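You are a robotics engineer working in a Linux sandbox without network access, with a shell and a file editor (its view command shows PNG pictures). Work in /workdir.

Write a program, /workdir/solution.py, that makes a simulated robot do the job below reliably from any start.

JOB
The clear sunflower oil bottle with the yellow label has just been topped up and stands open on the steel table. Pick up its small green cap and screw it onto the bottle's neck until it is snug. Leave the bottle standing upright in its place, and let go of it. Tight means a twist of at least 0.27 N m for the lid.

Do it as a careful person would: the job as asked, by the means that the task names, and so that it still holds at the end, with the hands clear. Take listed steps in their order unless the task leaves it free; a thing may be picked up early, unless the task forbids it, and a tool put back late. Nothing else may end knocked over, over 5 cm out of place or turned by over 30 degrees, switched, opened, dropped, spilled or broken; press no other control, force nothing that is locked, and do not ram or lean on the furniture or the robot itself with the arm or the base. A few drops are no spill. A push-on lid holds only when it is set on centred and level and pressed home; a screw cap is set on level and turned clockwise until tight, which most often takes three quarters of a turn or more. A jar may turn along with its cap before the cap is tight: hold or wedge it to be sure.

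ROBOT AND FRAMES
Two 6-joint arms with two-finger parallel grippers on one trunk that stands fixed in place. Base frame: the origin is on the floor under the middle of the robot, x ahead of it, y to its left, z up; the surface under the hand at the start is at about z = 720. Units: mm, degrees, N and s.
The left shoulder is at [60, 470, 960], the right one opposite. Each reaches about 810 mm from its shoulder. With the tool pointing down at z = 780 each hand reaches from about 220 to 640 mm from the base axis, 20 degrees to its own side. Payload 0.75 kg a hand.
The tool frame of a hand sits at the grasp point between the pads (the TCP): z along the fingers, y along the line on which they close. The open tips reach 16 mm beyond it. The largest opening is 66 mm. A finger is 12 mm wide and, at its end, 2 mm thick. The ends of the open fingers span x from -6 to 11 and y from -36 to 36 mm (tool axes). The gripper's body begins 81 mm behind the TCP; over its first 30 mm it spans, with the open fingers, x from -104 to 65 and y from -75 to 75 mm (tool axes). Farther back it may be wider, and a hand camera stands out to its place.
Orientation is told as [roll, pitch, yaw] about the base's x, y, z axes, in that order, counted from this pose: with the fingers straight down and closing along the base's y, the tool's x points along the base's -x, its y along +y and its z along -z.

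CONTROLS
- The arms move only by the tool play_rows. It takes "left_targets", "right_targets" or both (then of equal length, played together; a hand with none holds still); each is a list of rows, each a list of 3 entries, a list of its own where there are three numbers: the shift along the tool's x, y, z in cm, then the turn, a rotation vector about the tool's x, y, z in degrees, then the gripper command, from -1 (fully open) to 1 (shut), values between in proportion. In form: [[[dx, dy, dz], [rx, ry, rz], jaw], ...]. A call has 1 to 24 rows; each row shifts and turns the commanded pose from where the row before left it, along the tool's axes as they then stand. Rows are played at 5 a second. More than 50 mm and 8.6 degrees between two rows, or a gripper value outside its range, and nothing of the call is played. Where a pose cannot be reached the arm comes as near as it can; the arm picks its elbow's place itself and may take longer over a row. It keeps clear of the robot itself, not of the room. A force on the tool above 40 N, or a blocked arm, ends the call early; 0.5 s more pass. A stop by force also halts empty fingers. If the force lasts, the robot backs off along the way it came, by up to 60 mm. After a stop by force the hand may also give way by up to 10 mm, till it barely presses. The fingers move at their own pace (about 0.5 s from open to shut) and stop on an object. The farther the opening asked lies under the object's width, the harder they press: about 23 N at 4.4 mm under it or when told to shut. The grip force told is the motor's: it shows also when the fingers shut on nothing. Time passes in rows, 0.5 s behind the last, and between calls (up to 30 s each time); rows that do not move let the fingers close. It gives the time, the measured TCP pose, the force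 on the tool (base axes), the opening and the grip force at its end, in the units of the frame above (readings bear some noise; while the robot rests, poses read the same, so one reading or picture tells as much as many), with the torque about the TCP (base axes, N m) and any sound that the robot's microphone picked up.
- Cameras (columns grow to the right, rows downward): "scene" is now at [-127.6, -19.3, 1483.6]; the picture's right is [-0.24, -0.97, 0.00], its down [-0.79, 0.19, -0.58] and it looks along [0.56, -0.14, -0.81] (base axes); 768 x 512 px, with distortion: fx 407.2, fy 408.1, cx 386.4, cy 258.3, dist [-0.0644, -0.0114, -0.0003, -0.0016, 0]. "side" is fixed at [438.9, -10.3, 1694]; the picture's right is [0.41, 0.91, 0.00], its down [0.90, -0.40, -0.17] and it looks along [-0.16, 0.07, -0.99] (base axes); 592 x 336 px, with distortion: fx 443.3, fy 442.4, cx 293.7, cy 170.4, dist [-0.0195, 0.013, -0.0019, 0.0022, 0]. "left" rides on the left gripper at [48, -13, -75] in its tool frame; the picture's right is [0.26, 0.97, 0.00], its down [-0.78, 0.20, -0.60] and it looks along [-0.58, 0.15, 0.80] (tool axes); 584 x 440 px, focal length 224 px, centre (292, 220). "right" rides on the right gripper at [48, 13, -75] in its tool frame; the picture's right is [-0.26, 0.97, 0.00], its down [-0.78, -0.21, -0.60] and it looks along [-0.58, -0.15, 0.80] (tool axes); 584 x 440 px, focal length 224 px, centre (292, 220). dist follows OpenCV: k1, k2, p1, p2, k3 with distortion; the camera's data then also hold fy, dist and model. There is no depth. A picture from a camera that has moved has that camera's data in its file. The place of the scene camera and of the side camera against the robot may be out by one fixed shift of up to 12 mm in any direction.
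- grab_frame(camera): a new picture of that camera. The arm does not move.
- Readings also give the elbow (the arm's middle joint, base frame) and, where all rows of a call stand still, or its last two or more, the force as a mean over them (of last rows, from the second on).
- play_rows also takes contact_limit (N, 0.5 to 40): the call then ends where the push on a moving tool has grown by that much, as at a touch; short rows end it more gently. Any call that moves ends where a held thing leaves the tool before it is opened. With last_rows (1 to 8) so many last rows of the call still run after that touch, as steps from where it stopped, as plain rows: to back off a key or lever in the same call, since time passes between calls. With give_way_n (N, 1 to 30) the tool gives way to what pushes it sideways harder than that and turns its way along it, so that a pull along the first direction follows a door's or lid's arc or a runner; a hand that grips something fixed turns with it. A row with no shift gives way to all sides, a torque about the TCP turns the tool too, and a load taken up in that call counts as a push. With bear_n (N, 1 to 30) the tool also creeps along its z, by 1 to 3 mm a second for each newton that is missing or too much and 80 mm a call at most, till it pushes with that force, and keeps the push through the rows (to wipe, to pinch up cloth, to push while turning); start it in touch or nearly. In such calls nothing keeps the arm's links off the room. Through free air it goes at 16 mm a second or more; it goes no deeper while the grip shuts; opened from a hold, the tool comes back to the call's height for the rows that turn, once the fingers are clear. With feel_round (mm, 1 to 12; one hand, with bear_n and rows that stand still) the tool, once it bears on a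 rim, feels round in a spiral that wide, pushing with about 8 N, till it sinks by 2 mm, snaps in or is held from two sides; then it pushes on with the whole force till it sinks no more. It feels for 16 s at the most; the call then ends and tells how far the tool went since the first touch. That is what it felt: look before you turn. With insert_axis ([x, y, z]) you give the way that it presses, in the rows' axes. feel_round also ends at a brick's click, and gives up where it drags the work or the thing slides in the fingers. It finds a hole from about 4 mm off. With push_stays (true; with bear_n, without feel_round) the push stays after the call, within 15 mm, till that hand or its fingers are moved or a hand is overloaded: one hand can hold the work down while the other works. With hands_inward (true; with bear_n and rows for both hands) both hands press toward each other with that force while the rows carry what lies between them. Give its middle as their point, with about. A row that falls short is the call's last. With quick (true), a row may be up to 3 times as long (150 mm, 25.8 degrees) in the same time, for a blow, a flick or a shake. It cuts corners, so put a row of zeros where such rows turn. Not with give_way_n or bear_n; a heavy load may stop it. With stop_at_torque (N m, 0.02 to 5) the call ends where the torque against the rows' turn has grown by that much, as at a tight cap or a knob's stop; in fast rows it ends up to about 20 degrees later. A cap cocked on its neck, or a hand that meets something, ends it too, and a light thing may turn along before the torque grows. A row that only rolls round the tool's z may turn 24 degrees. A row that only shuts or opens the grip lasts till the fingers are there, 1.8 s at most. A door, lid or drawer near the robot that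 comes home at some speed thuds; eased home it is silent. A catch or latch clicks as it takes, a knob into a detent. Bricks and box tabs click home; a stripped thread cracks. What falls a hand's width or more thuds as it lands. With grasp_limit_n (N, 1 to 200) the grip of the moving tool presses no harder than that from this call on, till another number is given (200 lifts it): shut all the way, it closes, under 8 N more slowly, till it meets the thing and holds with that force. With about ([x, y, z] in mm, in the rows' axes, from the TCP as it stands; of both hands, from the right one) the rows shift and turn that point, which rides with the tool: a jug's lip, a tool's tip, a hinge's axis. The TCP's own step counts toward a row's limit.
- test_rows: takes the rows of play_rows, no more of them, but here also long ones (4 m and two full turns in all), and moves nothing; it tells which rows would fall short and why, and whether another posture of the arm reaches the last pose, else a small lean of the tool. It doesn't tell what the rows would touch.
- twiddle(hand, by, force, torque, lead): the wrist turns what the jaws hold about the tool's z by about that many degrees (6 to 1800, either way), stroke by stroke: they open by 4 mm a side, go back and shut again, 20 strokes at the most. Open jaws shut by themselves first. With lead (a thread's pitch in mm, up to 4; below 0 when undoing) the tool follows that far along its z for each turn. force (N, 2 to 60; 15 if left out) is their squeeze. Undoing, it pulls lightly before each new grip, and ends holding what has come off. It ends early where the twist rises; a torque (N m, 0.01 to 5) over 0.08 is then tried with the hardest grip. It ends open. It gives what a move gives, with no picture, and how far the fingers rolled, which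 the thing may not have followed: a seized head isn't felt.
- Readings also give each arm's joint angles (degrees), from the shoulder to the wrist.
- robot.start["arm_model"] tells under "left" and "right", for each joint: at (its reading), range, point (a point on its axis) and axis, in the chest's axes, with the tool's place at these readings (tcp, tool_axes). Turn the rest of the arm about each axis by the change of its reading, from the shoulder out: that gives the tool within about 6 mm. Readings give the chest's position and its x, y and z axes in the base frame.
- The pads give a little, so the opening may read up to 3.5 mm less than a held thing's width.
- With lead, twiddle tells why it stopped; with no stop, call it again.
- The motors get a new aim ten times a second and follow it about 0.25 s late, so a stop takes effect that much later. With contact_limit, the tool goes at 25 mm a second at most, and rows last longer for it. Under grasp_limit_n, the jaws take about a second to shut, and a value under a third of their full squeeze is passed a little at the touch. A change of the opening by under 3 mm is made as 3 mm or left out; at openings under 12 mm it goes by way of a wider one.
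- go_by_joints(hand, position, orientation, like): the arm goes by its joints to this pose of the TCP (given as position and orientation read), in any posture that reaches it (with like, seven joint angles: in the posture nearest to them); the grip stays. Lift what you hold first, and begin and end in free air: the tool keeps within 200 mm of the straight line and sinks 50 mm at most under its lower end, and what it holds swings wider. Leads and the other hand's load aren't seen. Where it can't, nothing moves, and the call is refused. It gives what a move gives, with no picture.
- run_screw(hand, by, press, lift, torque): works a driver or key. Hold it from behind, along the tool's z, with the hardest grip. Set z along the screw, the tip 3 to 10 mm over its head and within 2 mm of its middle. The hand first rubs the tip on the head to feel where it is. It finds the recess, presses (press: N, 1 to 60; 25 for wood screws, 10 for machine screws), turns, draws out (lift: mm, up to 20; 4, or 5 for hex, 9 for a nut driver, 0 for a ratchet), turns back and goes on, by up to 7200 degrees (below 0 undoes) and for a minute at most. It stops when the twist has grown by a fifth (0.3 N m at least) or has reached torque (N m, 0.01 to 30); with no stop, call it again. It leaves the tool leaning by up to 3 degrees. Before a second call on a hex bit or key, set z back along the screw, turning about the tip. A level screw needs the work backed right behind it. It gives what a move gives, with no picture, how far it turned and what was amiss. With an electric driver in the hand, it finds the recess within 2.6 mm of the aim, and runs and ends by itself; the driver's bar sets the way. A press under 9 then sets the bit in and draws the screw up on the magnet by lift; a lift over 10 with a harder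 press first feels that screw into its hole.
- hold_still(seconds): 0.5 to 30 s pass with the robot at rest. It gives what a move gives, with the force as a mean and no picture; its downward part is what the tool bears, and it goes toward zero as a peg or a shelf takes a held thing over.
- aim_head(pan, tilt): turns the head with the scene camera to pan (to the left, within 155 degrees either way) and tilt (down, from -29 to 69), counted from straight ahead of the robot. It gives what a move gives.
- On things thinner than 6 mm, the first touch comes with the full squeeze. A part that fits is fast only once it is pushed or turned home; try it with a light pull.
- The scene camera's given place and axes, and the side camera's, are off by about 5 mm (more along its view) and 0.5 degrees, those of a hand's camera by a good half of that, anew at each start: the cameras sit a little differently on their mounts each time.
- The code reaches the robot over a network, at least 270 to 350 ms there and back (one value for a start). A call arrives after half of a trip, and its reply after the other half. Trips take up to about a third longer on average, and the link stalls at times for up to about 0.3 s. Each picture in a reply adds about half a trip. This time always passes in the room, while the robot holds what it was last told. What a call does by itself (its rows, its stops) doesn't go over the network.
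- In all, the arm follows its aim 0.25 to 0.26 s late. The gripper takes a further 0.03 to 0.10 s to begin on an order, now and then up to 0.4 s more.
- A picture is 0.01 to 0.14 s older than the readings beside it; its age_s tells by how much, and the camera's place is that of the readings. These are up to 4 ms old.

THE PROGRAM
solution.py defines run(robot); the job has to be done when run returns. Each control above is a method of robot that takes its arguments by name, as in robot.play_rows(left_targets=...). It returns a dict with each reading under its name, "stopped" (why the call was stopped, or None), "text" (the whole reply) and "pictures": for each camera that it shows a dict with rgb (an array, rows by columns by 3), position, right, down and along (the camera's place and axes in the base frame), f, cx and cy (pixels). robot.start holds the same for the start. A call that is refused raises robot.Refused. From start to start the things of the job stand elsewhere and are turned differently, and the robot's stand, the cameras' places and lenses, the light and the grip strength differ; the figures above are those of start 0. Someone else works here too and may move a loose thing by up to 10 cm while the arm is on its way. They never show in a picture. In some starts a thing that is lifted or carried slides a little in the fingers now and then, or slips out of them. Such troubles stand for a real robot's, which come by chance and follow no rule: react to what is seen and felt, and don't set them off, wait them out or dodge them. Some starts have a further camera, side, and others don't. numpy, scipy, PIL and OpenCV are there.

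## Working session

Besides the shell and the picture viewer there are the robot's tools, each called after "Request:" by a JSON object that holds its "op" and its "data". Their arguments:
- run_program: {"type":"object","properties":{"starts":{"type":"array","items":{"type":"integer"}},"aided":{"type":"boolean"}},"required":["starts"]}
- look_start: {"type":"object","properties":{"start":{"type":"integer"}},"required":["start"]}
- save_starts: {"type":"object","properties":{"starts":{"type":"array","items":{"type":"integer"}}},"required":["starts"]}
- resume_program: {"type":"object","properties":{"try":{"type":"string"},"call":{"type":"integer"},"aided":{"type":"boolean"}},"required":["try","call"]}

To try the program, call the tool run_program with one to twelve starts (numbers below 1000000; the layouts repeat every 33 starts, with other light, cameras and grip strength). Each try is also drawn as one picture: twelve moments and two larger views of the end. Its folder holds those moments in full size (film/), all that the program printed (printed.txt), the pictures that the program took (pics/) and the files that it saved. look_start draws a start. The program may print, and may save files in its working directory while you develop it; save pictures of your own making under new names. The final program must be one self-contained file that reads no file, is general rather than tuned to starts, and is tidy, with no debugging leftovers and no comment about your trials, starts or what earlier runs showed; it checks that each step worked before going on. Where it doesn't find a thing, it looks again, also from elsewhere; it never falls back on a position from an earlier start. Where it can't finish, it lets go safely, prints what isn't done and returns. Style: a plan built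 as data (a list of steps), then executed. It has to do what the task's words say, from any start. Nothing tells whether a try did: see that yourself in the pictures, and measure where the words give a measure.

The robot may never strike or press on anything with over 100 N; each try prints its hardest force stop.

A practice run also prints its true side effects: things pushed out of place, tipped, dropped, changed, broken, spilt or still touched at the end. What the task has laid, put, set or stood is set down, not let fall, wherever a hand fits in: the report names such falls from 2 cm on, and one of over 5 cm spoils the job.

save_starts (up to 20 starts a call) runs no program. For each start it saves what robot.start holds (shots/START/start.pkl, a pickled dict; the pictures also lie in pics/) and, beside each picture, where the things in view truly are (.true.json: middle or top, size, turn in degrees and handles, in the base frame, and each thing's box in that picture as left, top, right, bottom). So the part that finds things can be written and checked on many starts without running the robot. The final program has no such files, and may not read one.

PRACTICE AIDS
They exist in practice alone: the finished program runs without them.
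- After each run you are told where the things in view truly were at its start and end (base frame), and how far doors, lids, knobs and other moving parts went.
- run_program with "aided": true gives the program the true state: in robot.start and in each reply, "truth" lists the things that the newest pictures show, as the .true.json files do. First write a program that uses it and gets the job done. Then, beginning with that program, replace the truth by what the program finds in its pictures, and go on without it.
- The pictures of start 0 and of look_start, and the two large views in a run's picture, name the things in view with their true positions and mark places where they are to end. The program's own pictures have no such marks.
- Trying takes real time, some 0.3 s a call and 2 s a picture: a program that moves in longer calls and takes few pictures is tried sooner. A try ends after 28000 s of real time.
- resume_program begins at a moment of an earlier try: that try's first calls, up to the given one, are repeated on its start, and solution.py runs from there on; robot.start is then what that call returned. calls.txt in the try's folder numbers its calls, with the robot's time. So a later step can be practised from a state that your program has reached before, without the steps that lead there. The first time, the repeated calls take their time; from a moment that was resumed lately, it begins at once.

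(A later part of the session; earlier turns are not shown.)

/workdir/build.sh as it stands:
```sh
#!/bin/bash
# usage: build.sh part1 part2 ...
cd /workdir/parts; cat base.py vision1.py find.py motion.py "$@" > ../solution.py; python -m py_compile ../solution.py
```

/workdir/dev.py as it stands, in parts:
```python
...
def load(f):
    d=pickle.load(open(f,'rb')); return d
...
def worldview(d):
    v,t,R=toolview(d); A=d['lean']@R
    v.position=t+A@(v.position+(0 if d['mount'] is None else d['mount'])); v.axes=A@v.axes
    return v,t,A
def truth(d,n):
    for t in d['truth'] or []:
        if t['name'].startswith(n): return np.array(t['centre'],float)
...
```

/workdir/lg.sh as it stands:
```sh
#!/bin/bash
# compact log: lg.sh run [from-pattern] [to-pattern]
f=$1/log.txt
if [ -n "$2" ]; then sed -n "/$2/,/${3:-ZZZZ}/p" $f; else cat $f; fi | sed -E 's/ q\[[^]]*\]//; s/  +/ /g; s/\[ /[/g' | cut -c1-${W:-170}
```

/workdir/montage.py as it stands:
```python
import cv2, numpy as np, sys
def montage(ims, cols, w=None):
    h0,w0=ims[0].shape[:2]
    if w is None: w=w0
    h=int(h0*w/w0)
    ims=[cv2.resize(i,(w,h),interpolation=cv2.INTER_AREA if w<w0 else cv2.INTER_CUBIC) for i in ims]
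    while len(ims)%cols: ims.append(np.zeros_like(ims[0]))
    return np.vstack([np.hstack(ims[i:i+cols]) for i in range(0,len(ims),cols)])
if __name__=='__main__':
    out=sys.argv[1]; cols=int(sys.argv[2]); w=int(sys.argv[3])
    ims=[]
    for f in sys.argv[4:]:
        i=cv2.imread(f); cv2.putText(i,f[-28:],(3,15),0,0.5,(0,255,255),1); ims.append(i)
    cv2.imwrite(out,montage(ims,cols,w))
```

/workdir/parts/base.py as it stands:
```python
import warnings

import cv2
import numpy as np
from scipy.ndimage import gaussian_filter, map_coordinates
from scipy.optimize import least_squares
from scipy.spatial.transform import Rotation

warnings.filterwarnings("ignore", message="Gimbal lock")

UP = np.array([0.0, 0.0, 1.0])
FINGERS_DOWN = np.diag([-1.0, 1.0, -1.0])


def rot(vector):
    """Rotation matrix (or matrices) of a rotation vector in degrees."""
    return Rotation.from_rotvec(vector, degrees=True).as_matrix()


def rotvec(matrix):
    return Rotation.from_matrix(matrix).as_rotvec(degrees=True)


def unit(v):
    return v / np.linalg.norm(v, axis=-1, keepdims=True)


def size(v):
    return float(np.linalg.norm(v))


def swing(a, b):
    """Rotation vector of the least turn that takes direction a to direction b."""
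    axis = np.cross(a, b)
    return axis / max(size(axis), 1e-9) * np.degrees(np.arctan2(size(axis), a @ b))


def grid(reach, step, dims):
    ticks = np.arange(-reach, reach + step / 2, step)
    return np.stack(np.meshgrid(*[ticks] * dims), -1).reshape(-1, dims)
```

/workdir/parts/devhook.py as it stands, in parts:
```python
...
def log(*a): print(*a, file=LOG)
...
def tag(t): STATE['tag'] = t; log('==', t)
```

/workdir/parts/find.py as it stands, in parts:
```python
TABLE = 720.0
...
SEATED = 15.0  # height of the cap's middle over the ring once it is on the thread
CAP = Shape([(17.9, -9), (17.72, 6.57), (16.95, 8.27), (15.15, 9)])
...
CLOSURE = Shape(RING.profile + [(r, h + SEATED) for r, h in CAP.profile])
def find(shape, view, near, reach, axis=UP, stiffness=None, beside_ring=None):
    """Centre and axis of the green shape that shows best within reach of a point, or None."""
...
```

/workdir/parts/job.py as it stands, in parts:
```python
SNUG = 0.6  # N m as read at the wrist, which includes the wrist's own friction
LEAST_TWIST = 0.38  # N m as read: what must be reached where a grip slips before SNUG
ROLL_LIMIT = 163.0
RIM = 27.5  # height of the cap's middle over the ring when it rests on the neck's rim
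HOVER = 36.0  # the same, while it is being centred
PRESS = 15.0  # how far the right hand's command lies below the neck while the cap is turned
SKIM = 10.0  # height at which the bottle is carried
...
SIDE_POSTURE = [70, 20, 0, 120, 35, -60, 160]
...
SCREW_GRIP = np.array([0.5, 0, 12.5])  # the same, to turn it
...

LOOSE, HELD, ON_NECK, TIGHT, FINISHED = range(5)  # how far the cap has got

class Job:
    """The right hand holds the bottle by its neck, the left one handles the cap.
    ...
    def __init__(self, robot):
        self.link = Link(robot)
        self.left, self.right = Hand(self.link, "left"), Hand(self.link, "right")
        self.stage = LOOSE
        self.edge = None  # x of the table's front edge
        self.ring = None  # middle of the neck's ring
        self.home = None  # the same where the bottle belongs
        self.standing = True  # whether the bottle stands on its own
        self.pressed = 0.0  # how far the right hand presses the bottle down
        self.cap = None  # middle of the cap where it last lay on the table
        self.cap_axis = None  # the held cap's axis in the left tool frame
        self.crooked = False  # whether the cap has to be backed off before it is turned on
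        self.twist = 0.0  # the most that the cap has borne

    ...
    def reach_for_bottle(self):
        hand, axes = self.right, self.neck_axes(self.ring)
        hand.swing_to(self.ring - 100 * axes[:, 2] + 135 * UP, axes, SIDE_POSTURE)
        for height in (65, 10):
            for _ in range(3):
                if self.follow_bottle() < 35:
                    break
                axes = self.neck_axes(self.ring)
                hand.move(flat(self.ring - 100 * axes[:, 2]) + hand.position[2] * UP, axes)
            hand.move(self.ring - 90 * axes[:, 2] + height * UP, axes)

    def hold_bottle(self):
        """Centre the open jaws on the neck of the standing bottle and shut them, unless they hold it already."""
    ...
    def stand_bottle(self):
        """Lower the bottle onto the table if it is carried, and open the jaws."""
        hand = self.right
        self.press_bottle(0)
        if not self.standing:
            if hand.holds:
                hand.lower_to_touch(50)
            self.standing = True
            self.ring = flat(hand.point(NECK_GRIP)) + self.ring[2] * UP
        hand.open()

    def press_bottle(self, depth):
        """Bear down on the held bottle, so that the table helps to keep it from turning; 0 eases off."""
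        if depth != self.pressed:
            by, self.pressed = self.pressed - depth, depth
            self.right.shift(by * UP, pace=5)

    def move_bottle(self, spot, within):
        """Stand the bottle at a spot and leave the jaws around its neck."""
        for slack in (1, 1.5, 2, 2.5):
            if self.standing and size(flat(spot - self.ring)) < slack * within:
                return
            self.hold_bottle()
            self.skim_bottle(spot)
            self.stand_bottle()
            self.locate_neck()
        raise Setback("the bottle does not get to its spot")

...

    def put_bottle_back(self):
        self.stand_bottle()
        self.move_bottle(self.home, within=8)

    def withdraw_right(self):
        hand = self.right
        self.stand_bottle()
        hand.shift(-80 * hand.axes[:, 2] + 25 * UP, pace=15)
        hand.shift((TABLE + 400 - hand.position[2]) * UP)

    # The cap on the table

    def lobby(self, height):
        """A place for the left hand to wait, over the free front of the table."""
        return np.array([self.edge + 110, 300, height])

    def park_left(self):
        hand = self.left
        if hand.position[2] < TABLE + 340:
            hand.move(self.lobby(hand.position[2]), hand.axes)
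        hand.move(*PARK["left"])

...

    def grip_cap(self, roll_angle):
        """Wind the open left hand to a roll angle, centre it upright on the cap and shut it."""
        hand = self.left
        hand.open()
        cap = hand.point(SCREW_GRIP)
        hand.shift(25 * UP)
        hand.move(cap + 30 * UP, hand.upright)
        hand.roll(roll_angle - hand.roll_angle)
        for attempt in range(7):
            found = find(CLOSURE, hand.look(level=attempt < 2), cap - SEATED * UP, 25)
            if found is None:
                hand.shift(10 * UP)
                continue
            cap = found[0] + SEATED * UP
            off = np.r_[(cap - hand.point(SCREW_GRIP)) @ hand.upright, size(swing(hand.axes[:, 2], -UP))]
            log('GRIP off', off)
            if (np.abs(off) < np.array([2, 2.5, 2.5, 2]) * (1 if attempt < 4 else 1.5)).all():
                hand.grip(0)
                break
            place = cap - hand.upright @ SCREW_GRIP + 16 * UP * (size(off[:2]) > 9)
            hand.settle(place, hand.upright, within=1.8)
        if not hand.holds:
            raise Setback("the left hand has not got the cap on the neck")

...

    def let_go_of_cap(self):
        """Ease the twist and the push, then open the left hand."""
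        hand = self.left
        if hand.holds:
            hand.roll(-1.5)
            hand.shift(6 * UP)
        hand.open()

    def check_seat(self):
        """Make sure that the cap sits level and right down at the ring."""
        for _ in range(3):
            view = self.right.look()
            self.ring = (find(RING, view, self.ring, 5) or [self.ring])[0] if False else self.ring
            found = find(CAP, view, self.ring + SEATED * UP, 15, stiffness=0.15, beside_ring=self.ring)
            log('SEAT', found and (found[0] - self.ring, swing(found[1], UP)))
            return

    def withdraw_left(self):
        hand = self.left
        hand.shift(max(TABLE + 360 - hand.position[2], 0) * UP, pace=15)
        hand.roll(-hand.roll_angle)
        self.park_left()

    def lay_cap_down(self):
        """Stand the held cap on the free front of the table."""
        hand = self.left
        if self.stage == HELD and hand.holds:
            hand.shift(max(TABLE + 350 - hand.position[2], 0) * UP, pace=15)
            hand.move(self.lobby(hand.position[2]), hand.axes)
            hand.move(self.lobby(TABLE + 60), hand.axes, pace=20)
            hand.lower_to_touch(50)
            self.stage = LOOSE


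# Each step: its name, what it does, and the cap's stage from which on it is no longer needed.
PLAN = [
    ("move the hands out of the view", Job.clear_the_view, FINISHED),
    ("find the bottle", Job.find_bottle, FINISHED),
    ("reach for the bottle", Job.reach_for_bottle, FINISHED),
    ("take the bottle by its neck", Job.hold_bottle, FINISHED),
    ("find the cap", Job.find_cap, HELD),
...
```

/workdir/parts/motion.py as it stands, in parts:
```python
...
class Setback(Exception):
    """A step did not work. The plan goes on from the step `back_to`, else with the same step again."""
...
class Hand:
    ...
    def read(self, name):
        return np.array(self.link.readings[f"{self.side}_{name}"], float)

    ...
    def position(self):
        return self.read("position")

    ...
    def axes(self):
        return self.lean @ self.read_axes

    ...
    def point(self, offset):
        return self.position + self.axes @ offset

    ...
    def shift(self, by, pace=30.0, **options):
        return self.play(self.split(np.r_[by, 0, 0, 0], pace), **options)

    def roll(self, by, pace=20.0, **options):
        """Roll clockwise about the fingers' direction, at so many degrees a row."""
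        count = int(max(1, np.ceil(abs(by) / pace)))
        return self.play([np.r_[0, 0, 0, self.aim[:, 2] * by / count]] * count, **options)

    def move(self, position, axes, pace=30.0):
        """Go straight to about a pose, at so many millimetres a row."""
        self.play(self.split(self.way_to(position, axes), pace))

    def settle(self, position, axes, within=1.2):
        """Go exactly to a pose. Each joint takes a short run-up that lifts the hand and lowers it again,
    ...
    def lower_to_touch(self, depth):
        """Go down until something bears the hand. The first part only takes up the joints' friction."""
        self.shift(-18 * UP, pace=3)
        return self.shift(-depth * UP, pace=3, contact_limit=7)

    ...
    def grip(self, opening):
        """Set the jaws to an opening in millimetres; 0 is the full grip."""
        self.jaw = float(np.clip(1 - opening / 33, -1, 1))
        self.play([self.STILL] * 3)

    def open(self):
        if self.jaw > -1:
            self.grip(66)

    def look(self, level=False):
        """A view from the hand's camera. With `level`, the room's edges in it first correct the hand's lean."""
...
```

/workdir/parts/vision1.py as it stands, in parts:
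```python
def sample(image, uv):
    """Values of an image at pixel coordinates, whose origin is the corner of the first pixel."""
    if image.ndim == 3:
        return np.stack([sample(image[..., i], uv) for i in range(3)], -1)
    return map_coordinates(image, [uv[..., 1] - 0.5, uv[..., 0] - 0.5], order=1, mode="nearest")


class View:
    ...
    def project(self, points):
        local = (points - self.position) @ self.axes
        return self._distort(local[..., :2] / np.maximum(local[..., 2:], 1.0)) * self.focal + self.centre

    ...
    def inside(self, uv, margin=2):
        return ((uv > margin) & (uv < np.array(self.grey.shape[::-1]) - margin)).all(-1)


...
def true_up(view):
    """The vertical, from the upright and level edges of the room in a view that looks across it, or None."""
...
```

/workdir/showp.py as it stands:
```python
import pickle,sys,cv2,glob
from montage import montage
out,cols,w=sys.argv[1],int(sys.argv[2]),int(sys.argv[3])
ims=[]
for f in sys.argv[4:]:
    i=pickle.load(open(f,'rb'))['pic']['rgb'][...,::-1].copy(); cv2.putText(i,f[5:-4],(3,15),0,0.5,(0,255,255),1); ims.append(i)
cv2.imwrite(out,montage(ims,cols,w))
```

```bash
cd /workdir && python - <<'EOF'
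s=open('parts/job.py').read()
def rep(a,b):
    global s
    assert s.count(a)==1,(s.count(a),a)
    s=s.replace(a,b)
def cut(a,b,new=''):
    global s
    i=s.index(a); j=s.index(b,i) if b else len(s)
    s=s[:i]+new+s[j:]
rep("LEAST_TWIST = 0.38","LEAST_TWIST = 0.43")
rep("PRESS = 15.0  # how far the right hand's command lies below the neck while the cap is turned","PRESS = 20.0  # how far the right hand's command lies below the neck while the cap is tightened")
rep("        self.pressed = 0.0  # how far the right hand presses the bottle down\n","        self.at_bottle = False  # whether the right hand is at the bottle\n")
rep("        self.crooked = False  # whether the cap has to be backed off before it is turned on\n","")
rep("# middle of the cap where it last lay on the table","# middle of the cap where it last lay, on the table or on the neck")
rep("        self.press_bottle(0)\n","")
cut("    def press_bottle(self, depth):","    def move_bottle(")
rep("""axes, SIDE_POSTURE)
""","""axes, SIDE_POSTURE)
        self.at_bottle = True
""")
cut("    def put_bottle_back(self):","    # The cap on the table",'''    def put_bottle_back(self):
        if self.at_bottle and self.home is not None:
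            self.stand_bottle()
            self.move_bottle(self.home, within=8)

    def withdraw_right(self):
        hand = self.right
        if self.at_bottle:
            self.stand_bottle()
            hand.shift(-80 * hand.axes[:, 2] + 25 * UP, pace=15)
            hand.shift((TABLE + 400 - hand.position[2]) * UP)
            self.at_bottle = False

''')
cut("    def grip_cap(self, roll_angle):",None,'''    def let_go_of_cap(self):
        """Open the left hand and lift it off the cap."""
        hand = self.left
        if hand.jaw > -1:
            hand.open()
            self.cap = hand.point(SCREW_GRIP)
            hand.shift(25 * UP)

    def grip_cap(self):
        """Wind the open left hand back, centre it upright on the cap and shut it."""
        hand = self.left
        self.let_go_of_cap()
        hand.move(self.cap + 30 * UP, hand.upright)
        hand.roll(-ROLL_LIMIT - hand.roll_angle)
        for attempt in range(7):
            found = find(CLOSURE, hand.look(level=attempt < 2), self.cap - SEATED * UP, 25)
            if found is None:
                hand.shift(10 * UP)
                continue
            self.cap = found[0] + SEATED * UP
            off = np.r_[(self.cap - hand.point(SCREW_GRIP)) @ hand.upright, size(swing(hand.axes[:, 2], -UP))]
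            log('GRIP off', off)
            if (np.abs(off) < np.array([2, 2.5, 2.5, 2]) * (1 if attempt < 4 else 1.5)).all():
                hand.grip(0)
                break
            place = self.cap - hand.upright @ SCREW_GRIP + 16 * UP * (size(off[:2]) > 9)
            hand.settle(place, hand.upright, within=1.8)
        if not hand.holds:
            raise Setback("the left hand has not got the cap on the neck")

    def screw_cap(self):
        hand = self.left
        self.hold_bottle()
        for _ in range(2):
            self.grip_cap()
            hand.shift(-3 * UP)
            while hand.roll_angle < ROLL_LIMIT - 24 and hand.holds:
                stopped = hand.roll(min(160, ROLL_LIMIT - 18 - hand.roll_angle), pace=7, stop_at_torque=0.15)
                log('TWIST %.2f at %.0f' % (hand.twist, hand.roll_angle))
                if (stopped or hand.twist > 0.18) and self.tighten():
                    self.stage = TIGHT
                    return
        raise Setback("the cap does not get tight")

    def tighten(self):
        """Turn on in small steps, each read at rest, till the twist is snug or grows no more.

        Both hands bear down meanwhile, so that the table helps to keep the bottle from turning.
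        Returns whether the cap bore the twist that makes it tight."""
        hand, twists = self.left, []
        self.right.shift(-PRESS * UP, pace=5)
        hand.shift(-4 * UP, pace=2)
        for step in range(14):
            hand.roll(2)
            twists.append(hand.twist)
            log('twist %.2f at %.0f' % (hand.twist, hand.roll_angle))
            if twists[-1] > SNUG or step - np.argmax(twists) > 4 or hand.roll_angle > ROLL_LIMIT:
                break
        hand.roll(-1.5)
        hand.shift(6 * UP)
        self.right.shift(PRESS * UP, pace=5)
        self.twist = max(twists)
        return self.twist > LEAST_TWIST

    def check_seat(self):
        """Make sure that the cap sits level and right down at the ring."""
        for _ in range(3):
            self.left.shift(15 * UP)
            found = find(CAP, self.right.look(), self.ring + SEATED * UP, 15, stiffness=0.15, beside_ring=self.ring)
            log('SEAT', found and (found[0] - self.ring, swing(found[1], UP)))
            if found and found[0][2] - self.ring[2] < SEATED + 0.3 and size(swing(found[1], UP)) < 3.5:
                self.stage = CHECKED
                return
        self.stage = ON_NECK
        raise Setback("the cap does not sit right down on the neck", back_to=Job.screw_cap)

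    def withdraw_left(self):
        hand = self.left
        hand.shift(max(TABLE + 360 - hand.position[2], 0) * UP, pace=15)
        hand.roll(-hand.roll_angle)
        self.park_left()

    def lay_cap_down(self):
        """Stand a cap that is still in the hand on the free front of the table."""
        hand = self.left
        if self.stage == HELD and hand.holds:
            hand.shift(max(TABLE + 350 - hand.position[2], 0) * UP, pace=15)
            hand.move(self.lobby(hand.position[2]), hand.axes)
            hand.move(self.lobby(TABLE + 60), hand.axes, pace=20)
            hand.lower_to_touch(50)
            self.stage = LOOSE


# Each step: its name, what it does, and the cap's stage from which on it is no longer needed.
PLAN = [
    ("move the hands out of the view", Job.clear_the_view, FINISHED),
    ("find the bottle", Job.find_bottle, FINISHED),
    ("reach for the bottle", Job.reach_for_bottle, FINISHED),
    ("take the bottle by its neck", Job.hold_bottle, FINISHED),
    ("find the cap", Job.find_cap, HELD),
    ("make room to reach the cap", Job.make_room, HELD),
    ("pick up the cap", Job.pick_cap, HELD),
    ("stand the bottle between the hands", Job.bring_bottle, ON_NECK),
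    ("bring the cap over the neck", Job.bring_cap, ON_NECK),
    ("set the cap on the neck", Job.set_cap_on, ON_NECK),
    ("screw the cap tight", Job.screw_cap, TIGHT),
    ("let go of the cap", Job.let_go_of_cap, CHECKED),
    ("check the cap's seat", Job.check_seat, CHECKED),
    ("take the left hand away", Job.withdraw_left, FINISHED),
    ("put the bottle back in its place", Job.put_bottle_back, FINISHED),
    ("let go of the bottle", Job.withdraw_right, FINISHED),
]

# What is done instead of the rest of the plan when the job has to be given up.
WIND_UP = [
    ("lay the cap down", Job.lay_cap_down),
    ("let go of the cap", Job.let_go_of_cap),
    ("take the left hand away", Job.withdraw_left),
    ("put the bottle back in its place", Job.put_bottle_back),
    ("let go of the bottle", Job.withdraw_right),
]


def wind_up(job, undone):
    """Set down what is held, take the hands away and tell which steps of the plan are not done."""
    for name, action in WIND_UP:
        tag(action.__name__)
        try:
            action(job)
            undone = [step for step in undone if step != name]
        except Setback as setback:
            print(f"{name}: {setback}")
    print("Not done: " + "; ".join(undone))


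def run(robot):
    job, actions = Job(robot), [action for _, action, _ in PLAN]
    index, setbacks = 0, 0
    while index < len(PLAN):
        name, action, until = PLAN[index]
        tag(action.__name__)
        try:
            if job.stage < until:
                action(job)
            index += 1
        except Setback as setback:
            print(f"{name}: {setback}")
            log('SETBACK', setback)
            index, setbacks = actions.index(setback.back_to or action), setbacks + 1
            if setbacks > MOST_SETBACKS:
                return wind_up(job, [name for name, _, until in PLAN[index:] if job.stage < until])
    print(f"Done: the cap took {job.twist:.2f} N m.")
''')
rep("LOOSE, HELD, ON_NECK, TIGHT, FINISHED = range(5)","LOOSE, HELD, ON_NECK, TIGHT, CHECKED, FINISHED = range(6)")
rep("ROLL_LIMIT = 163.0\n","ROLL_LIMIT = 163.0\nMOST_SETBACKS = 8\n")
open('parts/job.py','w').write(s)
EOF
./build.sh devhook.py job.py && echo built
grep -hE " l p.*gap 3[0-9.]+/([0-9]|1[0-4])\.[0-9] " runs/01[6-9]*/log.txt runs/02*/log.txt | sed -E 's/ q\[[^]]*\]//; s/  +/ /g' | cut -c1-140 | head; echo; grep -lE "SETBACK" runs/01[6-9]*/log.txt runs/02*/log.txt
```

```text
built

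runs/016_start0/log.txt
runs/016_start3/log.txt
runs/016_start5/log.txt
runs/018_start11/log.txt
runs/018_start13/log.txt
runs/018_start6/log.txt
runs/019_start0/log.txt
runs/021_start15/log.txt
runs/022_start17/log.txt
runs/022_start28/log.txt
```

Request:
{"op": "run_program", "data": {"starts": [29,30,31,32,33,34,35,36,37,38,39,17], "aided": true}}

```text
start 29: the program ran to its end; ended at 252 s after 146 calls; force stops 0; side effects: none; picture: runs/024_start29/film.png
truly, at the start (base frame, mm): lid middle [460.0, 80.0, 729.0], turned -90.0 degrees; sunflower oil bottle middle [296.0, -108.0, 856.0], turned 159.0 degrees
truly, at the end (base frame, mm): lid middle [298.0, -105.0, 987.0], turned -109.0 degrees; sunflower oil bottle middle [298.0, -105.0, 856.0], turned 169.0 degrees
truly, parts that move: right table drawer slides from 0 (shut) to 380 (open) mm: 0 at the start, 0 to 0 on the way, 0 at the end; kitchen scale tare button slides from 0 (shut) to 2 (open) mm: -0 at the start, -0 to -0 on the way, -0 at the end; middle table drawer slides from 0 (shut) to 380 (open) mm: 0 at the start, 0 to 0 on the way, 0 at the end; press plate turns from 0 (shut) to 112 (open) degrees: -0 at the start, -0 to -0 on the way, -0 at the end
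stand the bottle between the hands: the bottle has slid in the fingers
stand the bottle between the hands: the bottle has slid in the fingers
Done: the cap took 0.62 N m.

start 30: the program ran to its end; ended at 270 s after 166 calls; force stops 0; side effects: none; picture: runs/024_start30/film.png
truly, at the start (base frame, mm): lid middle [410.0, 30.0, 729.0], turned -90.0 degrees; sunflower oil bottle middle [340.0, -161.0, 856.0], turned -152.0 degrees
truly, at the end (base frame, mm): lid middle [346.0, -160.0, 987.0], turned -115.0 degrees; sunflower oil bottle middle [346.0, -160.0, 856.0], turned -166.0 degrees
truly, parts that move: kitchen scale tare button slides from 0 (shut) to 2 (open) mm: -0 at the start, -0 to -0 on the way, -0 at the end; middle table drawer slides from 0 (shut) to 380 (open) mm: 0 at the start, 0 to 0 on the way, 0 at the end; press plate turns from 0 (shut) to 112 (open) degrees: -0 at the start, -0 to -0 on the way, -0 at the end
Done: the cap took 0.61 N m.

start 31: the program ran to its end; ended at 375 s after 191 calls; force stops 0; side effects: none; picture: runs/024_start31/film.png
truly, at the start (base frame, mm): lid middle [410.0, 80.0, 729.0], turned -90.0 degrees; sunflower oil bottle middle [305.0, -127.0, 856.0], turned -88.0 degrees
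truly, at the end (base frame, mm): lid middle [312.0, -125.0, 988.0], turned -120.0 degrees; sunflower oil bottle middle [312.0, -125.0, 856.0], turned -101.0 degrees
truly, parts that move: right table drawer slides from 0 (shut) to 380 (open) mm: 0 at the start, 0 to 0 on the way, 0 at the end; kitchen scale tare button slides from 0 (shut) to 2 (open) mm: -0 at the start, -0 to -0 on the way, -0 at the end; middle table drawer slides from 0 (shut) to 380 (open) mm: 0 at the start, 0 to 0 on the way, 0 at the end; press plate turns from 0 (shut) to 112 (open) degrees: -0 at the start, -0 to -0 on the way, -0 at the end
Done: the cap took 0.53 N m.

start 32: the program ran to its end; ended at 73 s after 59 calls; force stops 0; side effects: none; picture: runs/024_start32/film.png
truly, at the start (base frame, mm): lid middle [510.0, 130.0, 729.0], turned -90.0 degrees; sunflower oil bottle middle [409.0, -118.0, 856.0], turned -42.0 degrees
truly, at the end (base frame, mm): lid middle [510.0, 130.0, 729.0], turned -90.0 degrees; sunflower oil bottle middle [409.0, -118.0, 856.0], turned -42.0 degrees
reach for the bottle: the bottle is not where it was
reach for the bottle: the bottle is not where it was
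reach for the bottle: the bottle is not where it was
reach for the bottle: the bottle is not where it was
reach for the bottle: the bottle is not where it was
reach for the bottle: the bottle is not where it was
reach for the bottle: the bottle is not where it was
reach for the bottle: the bottle is not where it was
reach for the bottle: the bottle is not where it was
Not done: find the bottle; reach for the bottle; take the bottle by its neck; find the cap; make room to reach the cap; pick up the cap; stand the bottle between the hands; bring the cap over the neck; set the cap on the neck; screw the cap tight; check the cap's seat

start 33: the program ran to its end; ended at 250 s after 154 calls; force stops 0; side effects: none; picture: runs/024_start33/film.png
truly, at the start (base frame, mm): lid middle [410.0, 130.0, 729.0], turned -90.0 degrees; sunflower oil bottle middle [448.0, 41.0, 856.0], turned 6.0 degrees
truly, at the end (base frame, mm): lid middle [446.0, 40.0, 987.0], turned -129.0 degrees; sunflower oil bottle middle [446.0, 40.0, 856.0], turned -3.0 degrees; kitchen scale tare button middle [564.0, -5.0, 739.0], slid to -0.0 (shut 0.0, open 2.0)
truly, parts that move: kitchen scale tare button slides from 0 (shut) to 2 (open) mm: -0 at the start, -0 to -0 on the way, -0 at the end; middle table drawer slides from 0 (shut) to 380 (open) mm: 0 at the start, 0 to 0 on the way, 0 at the end; press plate turns from 0 (shut) to 112 (open) degrees: -0 at the start, -0 to -0 on the way, -0 at the end
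Done: the cap took 0.59 N m.

start 34: the program ran to its end; ended at 236 s after 133 calls; force stops 0; side effects: none; picture: runs/024_start34/film.png
truly, at the start (base frame, mm): lid middle [460.0, 30.0, 729.0], turned -90.0 degrees; sunflower oil bottle middle [329.0, -39.0, 856.0], turned 124.0 degrees
truly, at the end (base frame, mm): lid middle [337.0, -38.0, 988.0], turned -106.0 degrees; sunflower oil bottle middle [337.0, -38.0, 856.0], turned 112.0 degrees
truly, parts that move: right table drawer slides from 0 (shut) to 380 (open) mm: 0 at the start, 0 to 0 on the way, 0 at the end; middle table drawer slides from 0 (shut) to 380 (open) mm: 0 at the start, 0 to 0 on the way, 0 at the end; press plate turns from 0 (shut) to 112 (open) degrees: -0 at the start, -0 to -0 on the way, -0 at the end; kitchen scale tare button slides from 0 (shut) to 2 (open) mm: -0 at the start, -0 to -0 on the way, -0 at the end
Done: the cap took 0.59 N m.

start 35: the program ran to its end; ended at 211 s after 128 calls; force stops 0; side effects: none; picture: runs/024_start35/film.png
truly, at the start (base frame, mm): lid middle [460.0, 130.0, 729.0], turned -90.0 degrees; sunflower oil bottle middle [363.0, 49.0, 856.0], turned -157.0 degrees
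truly, at the end (base frame, mm): lid middle [367.0, 54.0, 988.0], turned -113.0 degrees; sunflower oil bottle middle [367.0, 54.0, 856.0], turned -158.0 degrees
truly, parts that move: kitchen scale tare button slides from 0 (shut) to 2 (open) mm: -0 at the start, -0 to -0 on the way, -0 at the end; middle table drawer slides from 0 (shut) to 380 (open) mm: 0 at the start, 0 to 0 on the way, 0 at the end; press plate turns from 0 (shut) to 112 (open) degrees: -0 at the start, -0 to -0 on the way, -0 at the end
Done: the cap took 0.62 N m.

start 36: the program ran to its end; ended at 252 s after 161 calls; force stops 0; side effects: none; picture: runs/024_start36/film.png
truly, at the start (base frame, mm): lid middle [510.0, 30.0, 729.0], turned -90.0 degrees; sunflower oil bottle middle [528.0, -194.0, 856.0], turned -146.0 degrees
truly, at the end (base frame, mm): lid middle [537.0, -195.0, 987.0], turned -133.0 degrees; sunflower oil bottle middle [537.0, -195.0, 856.0], turned -155.0 degrees
truly, parts that move: kitchen scale tare button slides from 0 (shut) to 2 (open) mm: -0 at the start, -0 to -0 on the way, -0 at the end; right table drawer slides from 0 (shut) to 380 (open) mm: 0 at the start, 0 to 0 on the way, 0 at the end; middle table drawer slides from 0 (shut) to 380 (open) mm: 0 at the start, 0 to 0 on the way, 0 at the end; press plate turns from 0 (shut) to 112 (open) degrees: -0 at the start, -0 to -0 on the way, -0 at the end
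Done: the cap took 0.65 N m.

start 37: the program ran to its end; ended at 231 s after 138 calls; force stops 0; side effects: none; picture: runs/024_start37/film.png
truly, at the start (base frame, mm): lid middle [410.0, 80.0, 729.0], turned -90.0 degrees; sunflower oil bottle middle [312.0, -49.0, 856.0], turned 172.0 degrees
truly, at the end (base frame, mm): lid middle [321.0, -40.0, 987.0], turned -118.0 degrees; sunflower oil bottle middle [321.0, -40.0, 856.0], turned 175.0 degrees
truly, parts that move: kitchen scale tare button slides from 0 (shut) to 2 (open) mm: -0 at the start, -0 to -0 on the way, -0 at the end; middle table drawer slides from 0 (shut) to 380 (open) mm: 0 at the start, 0 to 0 on the way, 0 at the end; press plate turns from 0 (shut) to 112 (open) degrees: -0 at the start, -0 to -0 on the way, -0 at the end
Done: the cap took 0.65 N m.

start 38: the program ran to its end; ended at 209 s after 125 calls; force stops 0; side effects: none; picture: runs/024_start38/film.png
truly, at the start (base frame, mm): lid middle [410.0, 80.0, 729.0], turned -90.0 degrees; sunflower oil bottle middle [342.0, -138.0, 856.0], turned 104.0 degrees
truly, at the end (base frame, mm): lid middle [351.0, -142.0, 988.0], turned -106.0 degrees; sunflower oil bottle middle [351.0, -142.0, 856.0], turned 101.0 degrees
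truly, parts that move: kitchen scale tare button slides from 0 (shut) to 2 (open) mm: -0 at the start, -0 to -0 on the way, -0 at the end; right table drawer slides from 0 (shut) to 380 (open) mm: 0 at the start, 0 to 0 on the way, 0 at the end; middle table drawer slides from 0 (shut) to 380 (open) mm: 0 at the start, 0 to 0 on the way, 0 at the end; press plate turns from 0 (shut) to 112 (open) degrees: -0 at the start, -0 to -0 on the way, -0 at the end
Done: the cap took 0.61 N m.

start 39: the program ran to its end; ended at 231 s after 134 calls; force stops 0; side effects: none; picture: runs/024_start39/film.png
truly, at the start (base frame, mm): lid middle [410.0, 130.0, 729.0], turned -90.0 degrees; sunflower oil bottle middle [346.0, -137.0, 856.0], turned 155.0 degrees
truly, at the end (base frame, mm): lid middle [345.0, -136.0, 988.0], turned -101.0 degrees; sunflower oil bottle middle [345.0, -136.0, 856.0], turned 156.0 degrees
truly, parts that move: right table drawer slides from 0 (shut) to 380 (open) mm: 0 at the start, 0 to 0 on the way, 0 at the end; kitchen scale tare button slides from 0 (shut) to 2 (open) mm: -0 at the start, -0 to -0 on the way, -0 at the end; middle table drawer slides from 0 (shut) to 380 (open) mm: 0 at the start, 0 to 0 on the way, 0 at the end; press plate turns from 0 (shut) to 112 (open) degrees: -0 at the start, -0 to -0 on the way, -0 at the end
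Done: the cap took 0.61 N m.

start 17: the program ran to its end; ended at 366 s after 198 calls; force stops 0; side effects: none; picture: runs/024_start17/film.png
truly, at the start (base frame, mm): lid middle [510.0, 30.0, 729.0], turned -90.0 degrees; sunflower oil bottle middle [397.0, -222.0, 856.0], turned -106.0 degrees
truly, at the end (base frame, mm): lid middle [396.0, -228.0, 988.0], turned -127.0 degrees; sunflower oil bottle middle [396.0, -228.0, 856.0], turned -121.0 degrees
truly, parts that move: right table drawer slides from 0 (shut) to 380 (open) mm: 0 at the start, 0 to 0 on the way, 0 at the end; kitchen scale tare button slides from 0 (shut) to 2 (open) mm: -0 at the start, -0 to -0 on the way, -0 at the end; middle table drawer slides from 0 (shut) to 380 (open) mm: 0 at the start, 0 to 0 on the way, 0 at the end; press plate turns from 0 (shut) to 112 (open) degrees: -0 at the start, -0 to -0 on the way, -0 at the end
Done: the cap took 0.52 N m.
```

```bash
cd /workdir && python stats.py $(ls -d runs/024_* | grep -v start32); W=190 ./lg.sh runs/024_start32 | head -30; ls runs/024_start32/*.pkl | head -5; python showp.py viz/a.png 2 700 $(ls runs/024_start32/s0[1-4]*.pkl)
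```

```text
024_start17 grip 29.7 turned 261.0 slip -12.0 tw 0.52 9 lidmoved 0 botmoved 1 home 6 yaw -15 maxtilt 3 []
024_start29 grip 33.5 turned 283.0 slip 3.0 tw 0.62 9 lidmoved 0 botmoved 1 home 4 yaw 10 maxtilt 4 ['the bottle has slid in the fingers', 'the bottle has slid in the fingers']
024_start30 grip 24.4 turned 284.0 slip -15.0 tw 0.61 20 lidmoved 0 botmoved 1 home 6 yaw -14 maxtilt 3 []
024_start31 grip 33.4 turned 275.0 slip -13.0 tw 0.53 11 lidmoved 0 botmoved 1 home 7 yaw -13 maxtilt 2 []
024_start33 grip 32.9 turned 285.0 slip -8.0 tw 0.59 13 lidmoved 0 botmoved 1 home 2 yaw -9 maxtilt 2 []
024_start34 grip 33.5 turned 267.0 slip -12.0 tw 0.59 14 lidmoved 0 botmoved 1 home 8 yaw -12 maxtilt 1 []
024_start35 grip 32.5 turned 284.0 slip -1.0 tw 0.62 8 lidmoved 0 botmoved 1 home 6 yaw -2 maxtilt 1 []
024_start36 grip 31.4 turned 271.0 slip -6.0 tw 0.65 14 lidmoved 0 botmoved 1 home 9 yaw -8 maxtilt 2 []
024_start37 grip 26.2 turned 285.0 slip -2.0 tw 0.65 10 lidmoved 0 botmoved 1 home 13 yaw 3 maxtilt 3 []
024_start38 grip 30.2 turned 269.0 slip -2.0 tw 0.61 9 lidmoved 0 botmoved 1 home 10 yaw -3 maxtilt 3 []
024_start39 grip 31.3 turned 266.0 slip 1.0 tw 0.61 6 lidmoved 0 botmoved 1 home 2 yaw 1 maxtilt 2 []
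== clear_the_view
 #1 t1.9 pr left=6 l p[311.6 336.2 1116.3] F[11. -6.1 8.5] T[0.3 0.37 0.03] gap 66.0/0.1 
 #2 t3.7 pr right=5 r p[311.5 -338.7 1118.5] F[9.5 6.3 6. ] T[0.08 -0.33 -0.05] gap 66.0/0.1 
== find_bottle
 #3 t5.1 aim_head pan=0 tilt=52 
 #4 s01_scene_find_bottle.pkl [('lid', [510.0, 130.0, 729.0], -90.0, 0), ('sun', [409.0, -118.0, 856.0], -42.0, 0)]
== reach_for_bottle
 #5 t9.7 go_by_joints hand=right r p[324.2 -163.8 1105.7] F[2.3 1.4 5.7] T[-0.17 0.08 0.33] gap 66.0/0.1 
 #6 s02_right_reach_for_bottle.pkl [('lid', [510.0, 130.0, 729.0], -90.0, 0), ('sun', [409.0, -118.0, 856.0], -42.0, 0)]
 #7 t12.5 pr right=6 r p[251.6 -192.8 1124.3] F[3.2 11.8 1. ] T[-0.05 0.03 0.33] gap 66.0/0.1 
 #8 t13.5 pr right=1 r p[251.4 -194.7 1121.8] F[3.1 8. 3. ] T[-0.1 0.26 0.28] gap 66.0/0.0 
SETBACK the bottle is not where it was
== find_bottle
 #9 t14.8 aim_head pan=0 tilt=52 
 #10 s03_scene_find_bottle.pkl [('lid', [510.0, 130.0, 729.0], -90.0, 0), ('sun', [409.0, -118.0, 856.0], -42.0, 0)]
== reach_for_bottle
 #11 t16.8 go_by_joints hand=right r p[320.8 -166.8 1100.4] F[-4.9 -9. -2.3] T[0.05 -0.03 -0.29] gap 66.0/0.0 
 #12 s04_right_reach_for_bottle.pkl [('lid', [510.0, 130.0, 729.0], -90.0, 0), ('sun', [409.0, -118.0, 856.0], -42.0, 0)]
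 #13 t19.5 pr right=6 r p[251.3 -193.5 1126.8] F[3. 10.8 1.8] T[0. 0.02 0.38] gap 66.0/0.0 
 #14 t20.5 pr right=1 r p[250.6 -195.8 1121.7] F[0.3 8. 3.9] T[-0.04 0.22 0.05] gap 66.0/0.1 
SETBACK the bottle is not where it was
== find_bottle
 #15 t21.8 aim_head pan=0 tilt=52 
 #16 s05_scene_find_bottle.pkl [('lid', [510.0, 130.0, 729.0], -90.0, 0), ('sun', [409.0, -118.0, 856.0], -42.0, 0)]
== reach_for_bottle
 #17 t23.8 go_by_joints hand=right r p[319.2 -167.4 1100.6] F[-5.6 -8.8 -1.4] T[0.07 -0.03 -0.29] gap 66.0/0.1 
 #18 s06_right_reach_for_bottle.pkl [('lid', [510.0, 130.0, 729.0], -90.0, 0), ('sun', [409.0, -118.0, 856.0], -42.0, 0)]
 #19 t26.6 pr right=6 r p[251.2 -194.4 1128.4] F[3.1 10.7 1.3] T[-0.04 0. 0.29] gap 66.0/0.2 
 #20 t27.6 pr right=1 r p[250.5 -197.5 1122.8] F[3.8 4.6 5.6] T[-0.06 0.3 0.25] gap 66.0/0.1 
SETBACK the bottle is not where it was
runs/024_start32/s01_scene_find_bottle.pkl
runs/024_start32/s02_right_reach_for_bottle.pkl
runs/024_start32/s03_scene_find_bottle.pkl
runs/024_start32/s04_right_reach_for_bottle.pkl
runs/024_start32/s05_scene_find_bottle.pkl
```

View /workdir/viz/a.png

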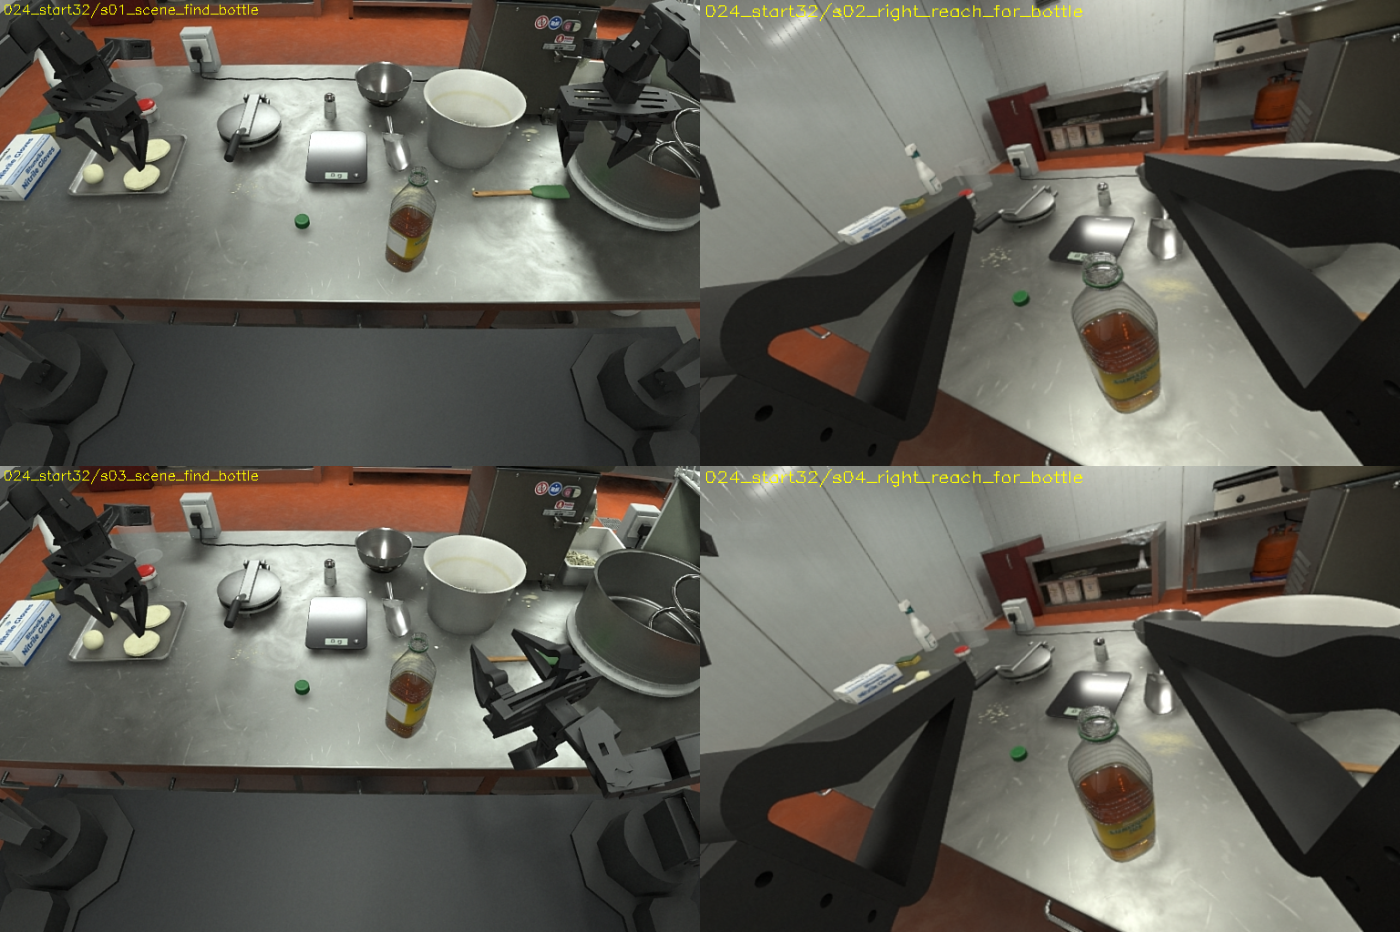

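```bash
cd /workdir && cat > t_spot.py <<'EOF'
from dev import *
def scores(view):
    feet = np.c_[grid(450, 6, 2) + [450, 0], np.full(151 ** 2, TABLE)]
    feet = feet[view.inside(view.project(feet), 10)]
    away = unit((feet - view.position) * [1, 1, 0])[:, None]
    across = np.cross(UP, away)
    amber = np.clip(view.amber / 0.35, 0, 1)
    def share(places):
        far, side, high = np.array(places, float).T[:, :, None]
        return sample(amber, view.project(feet[:, None] + far * away + side * across + high * UP)).mean(1)
    surface = share([(a, b, 130) for a in (-25, 0, 25) for b in (-25, 0, 25)])
    base = share([(-33, b, h) for b in (-18, 0, 18) for h in (8, 18)])
    around = share([(0, b, h) for b in (-54, 54) for h in (30, 80, 130)] + [(a, b, h) for a, h in ((-56, 0), (56, 140)) for b in (-15, 0, 15)])
    return feet,(surface + base) / 2 - around
if __name__=='__main__':
  for f in sys.argv[1:]:
    d=load(f); v,t,A=worldview(d)
    up=true_up(v)
    if up is not None:
        turn=rot(swing(up,UP)); v.position=t+turn@(v.position-t); v.axes=turn@v.axes
    feet,s=scores(v); good=s>s.max()-0.08
    print(f,up is not None,'max %.2f'%s.max(),feet[s.argmax()],np.ptp(feet[good],axis=0),truth(d,'sun'))
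    cv2.imwrite('viz/a.png',np.hstack([np.clip(v.rgb,0,255).astype(np.uint8)[...,::-1],cv2.cvtColor((255*np.clip(v.amber/0.35,0,1)).astype(np.uint8),cv2.COLOR_GRAY2BGR)]))
EOF
python t_spot.py runs/024_start32/s0[246]*.pkl
```

```text
runs/024_start32/s02_right_reach_for_bottle.pkl True max 0.88 [264. 348. 720.] [168. 504.   0.] [ 409. -118.  856.]
runs/024_start32/s04_right_reach_for_bottle.pkl True max 0.88 [ 420. -132.  720.] [168. 480.   0.] [ 409. -118.  856.]
runs/024_start32/s06_right_reach_for_bottle.pkl True max 0.87 [ 426. -132.  720.] [174. 480.   0.] [ 409. -118.  856.]
```

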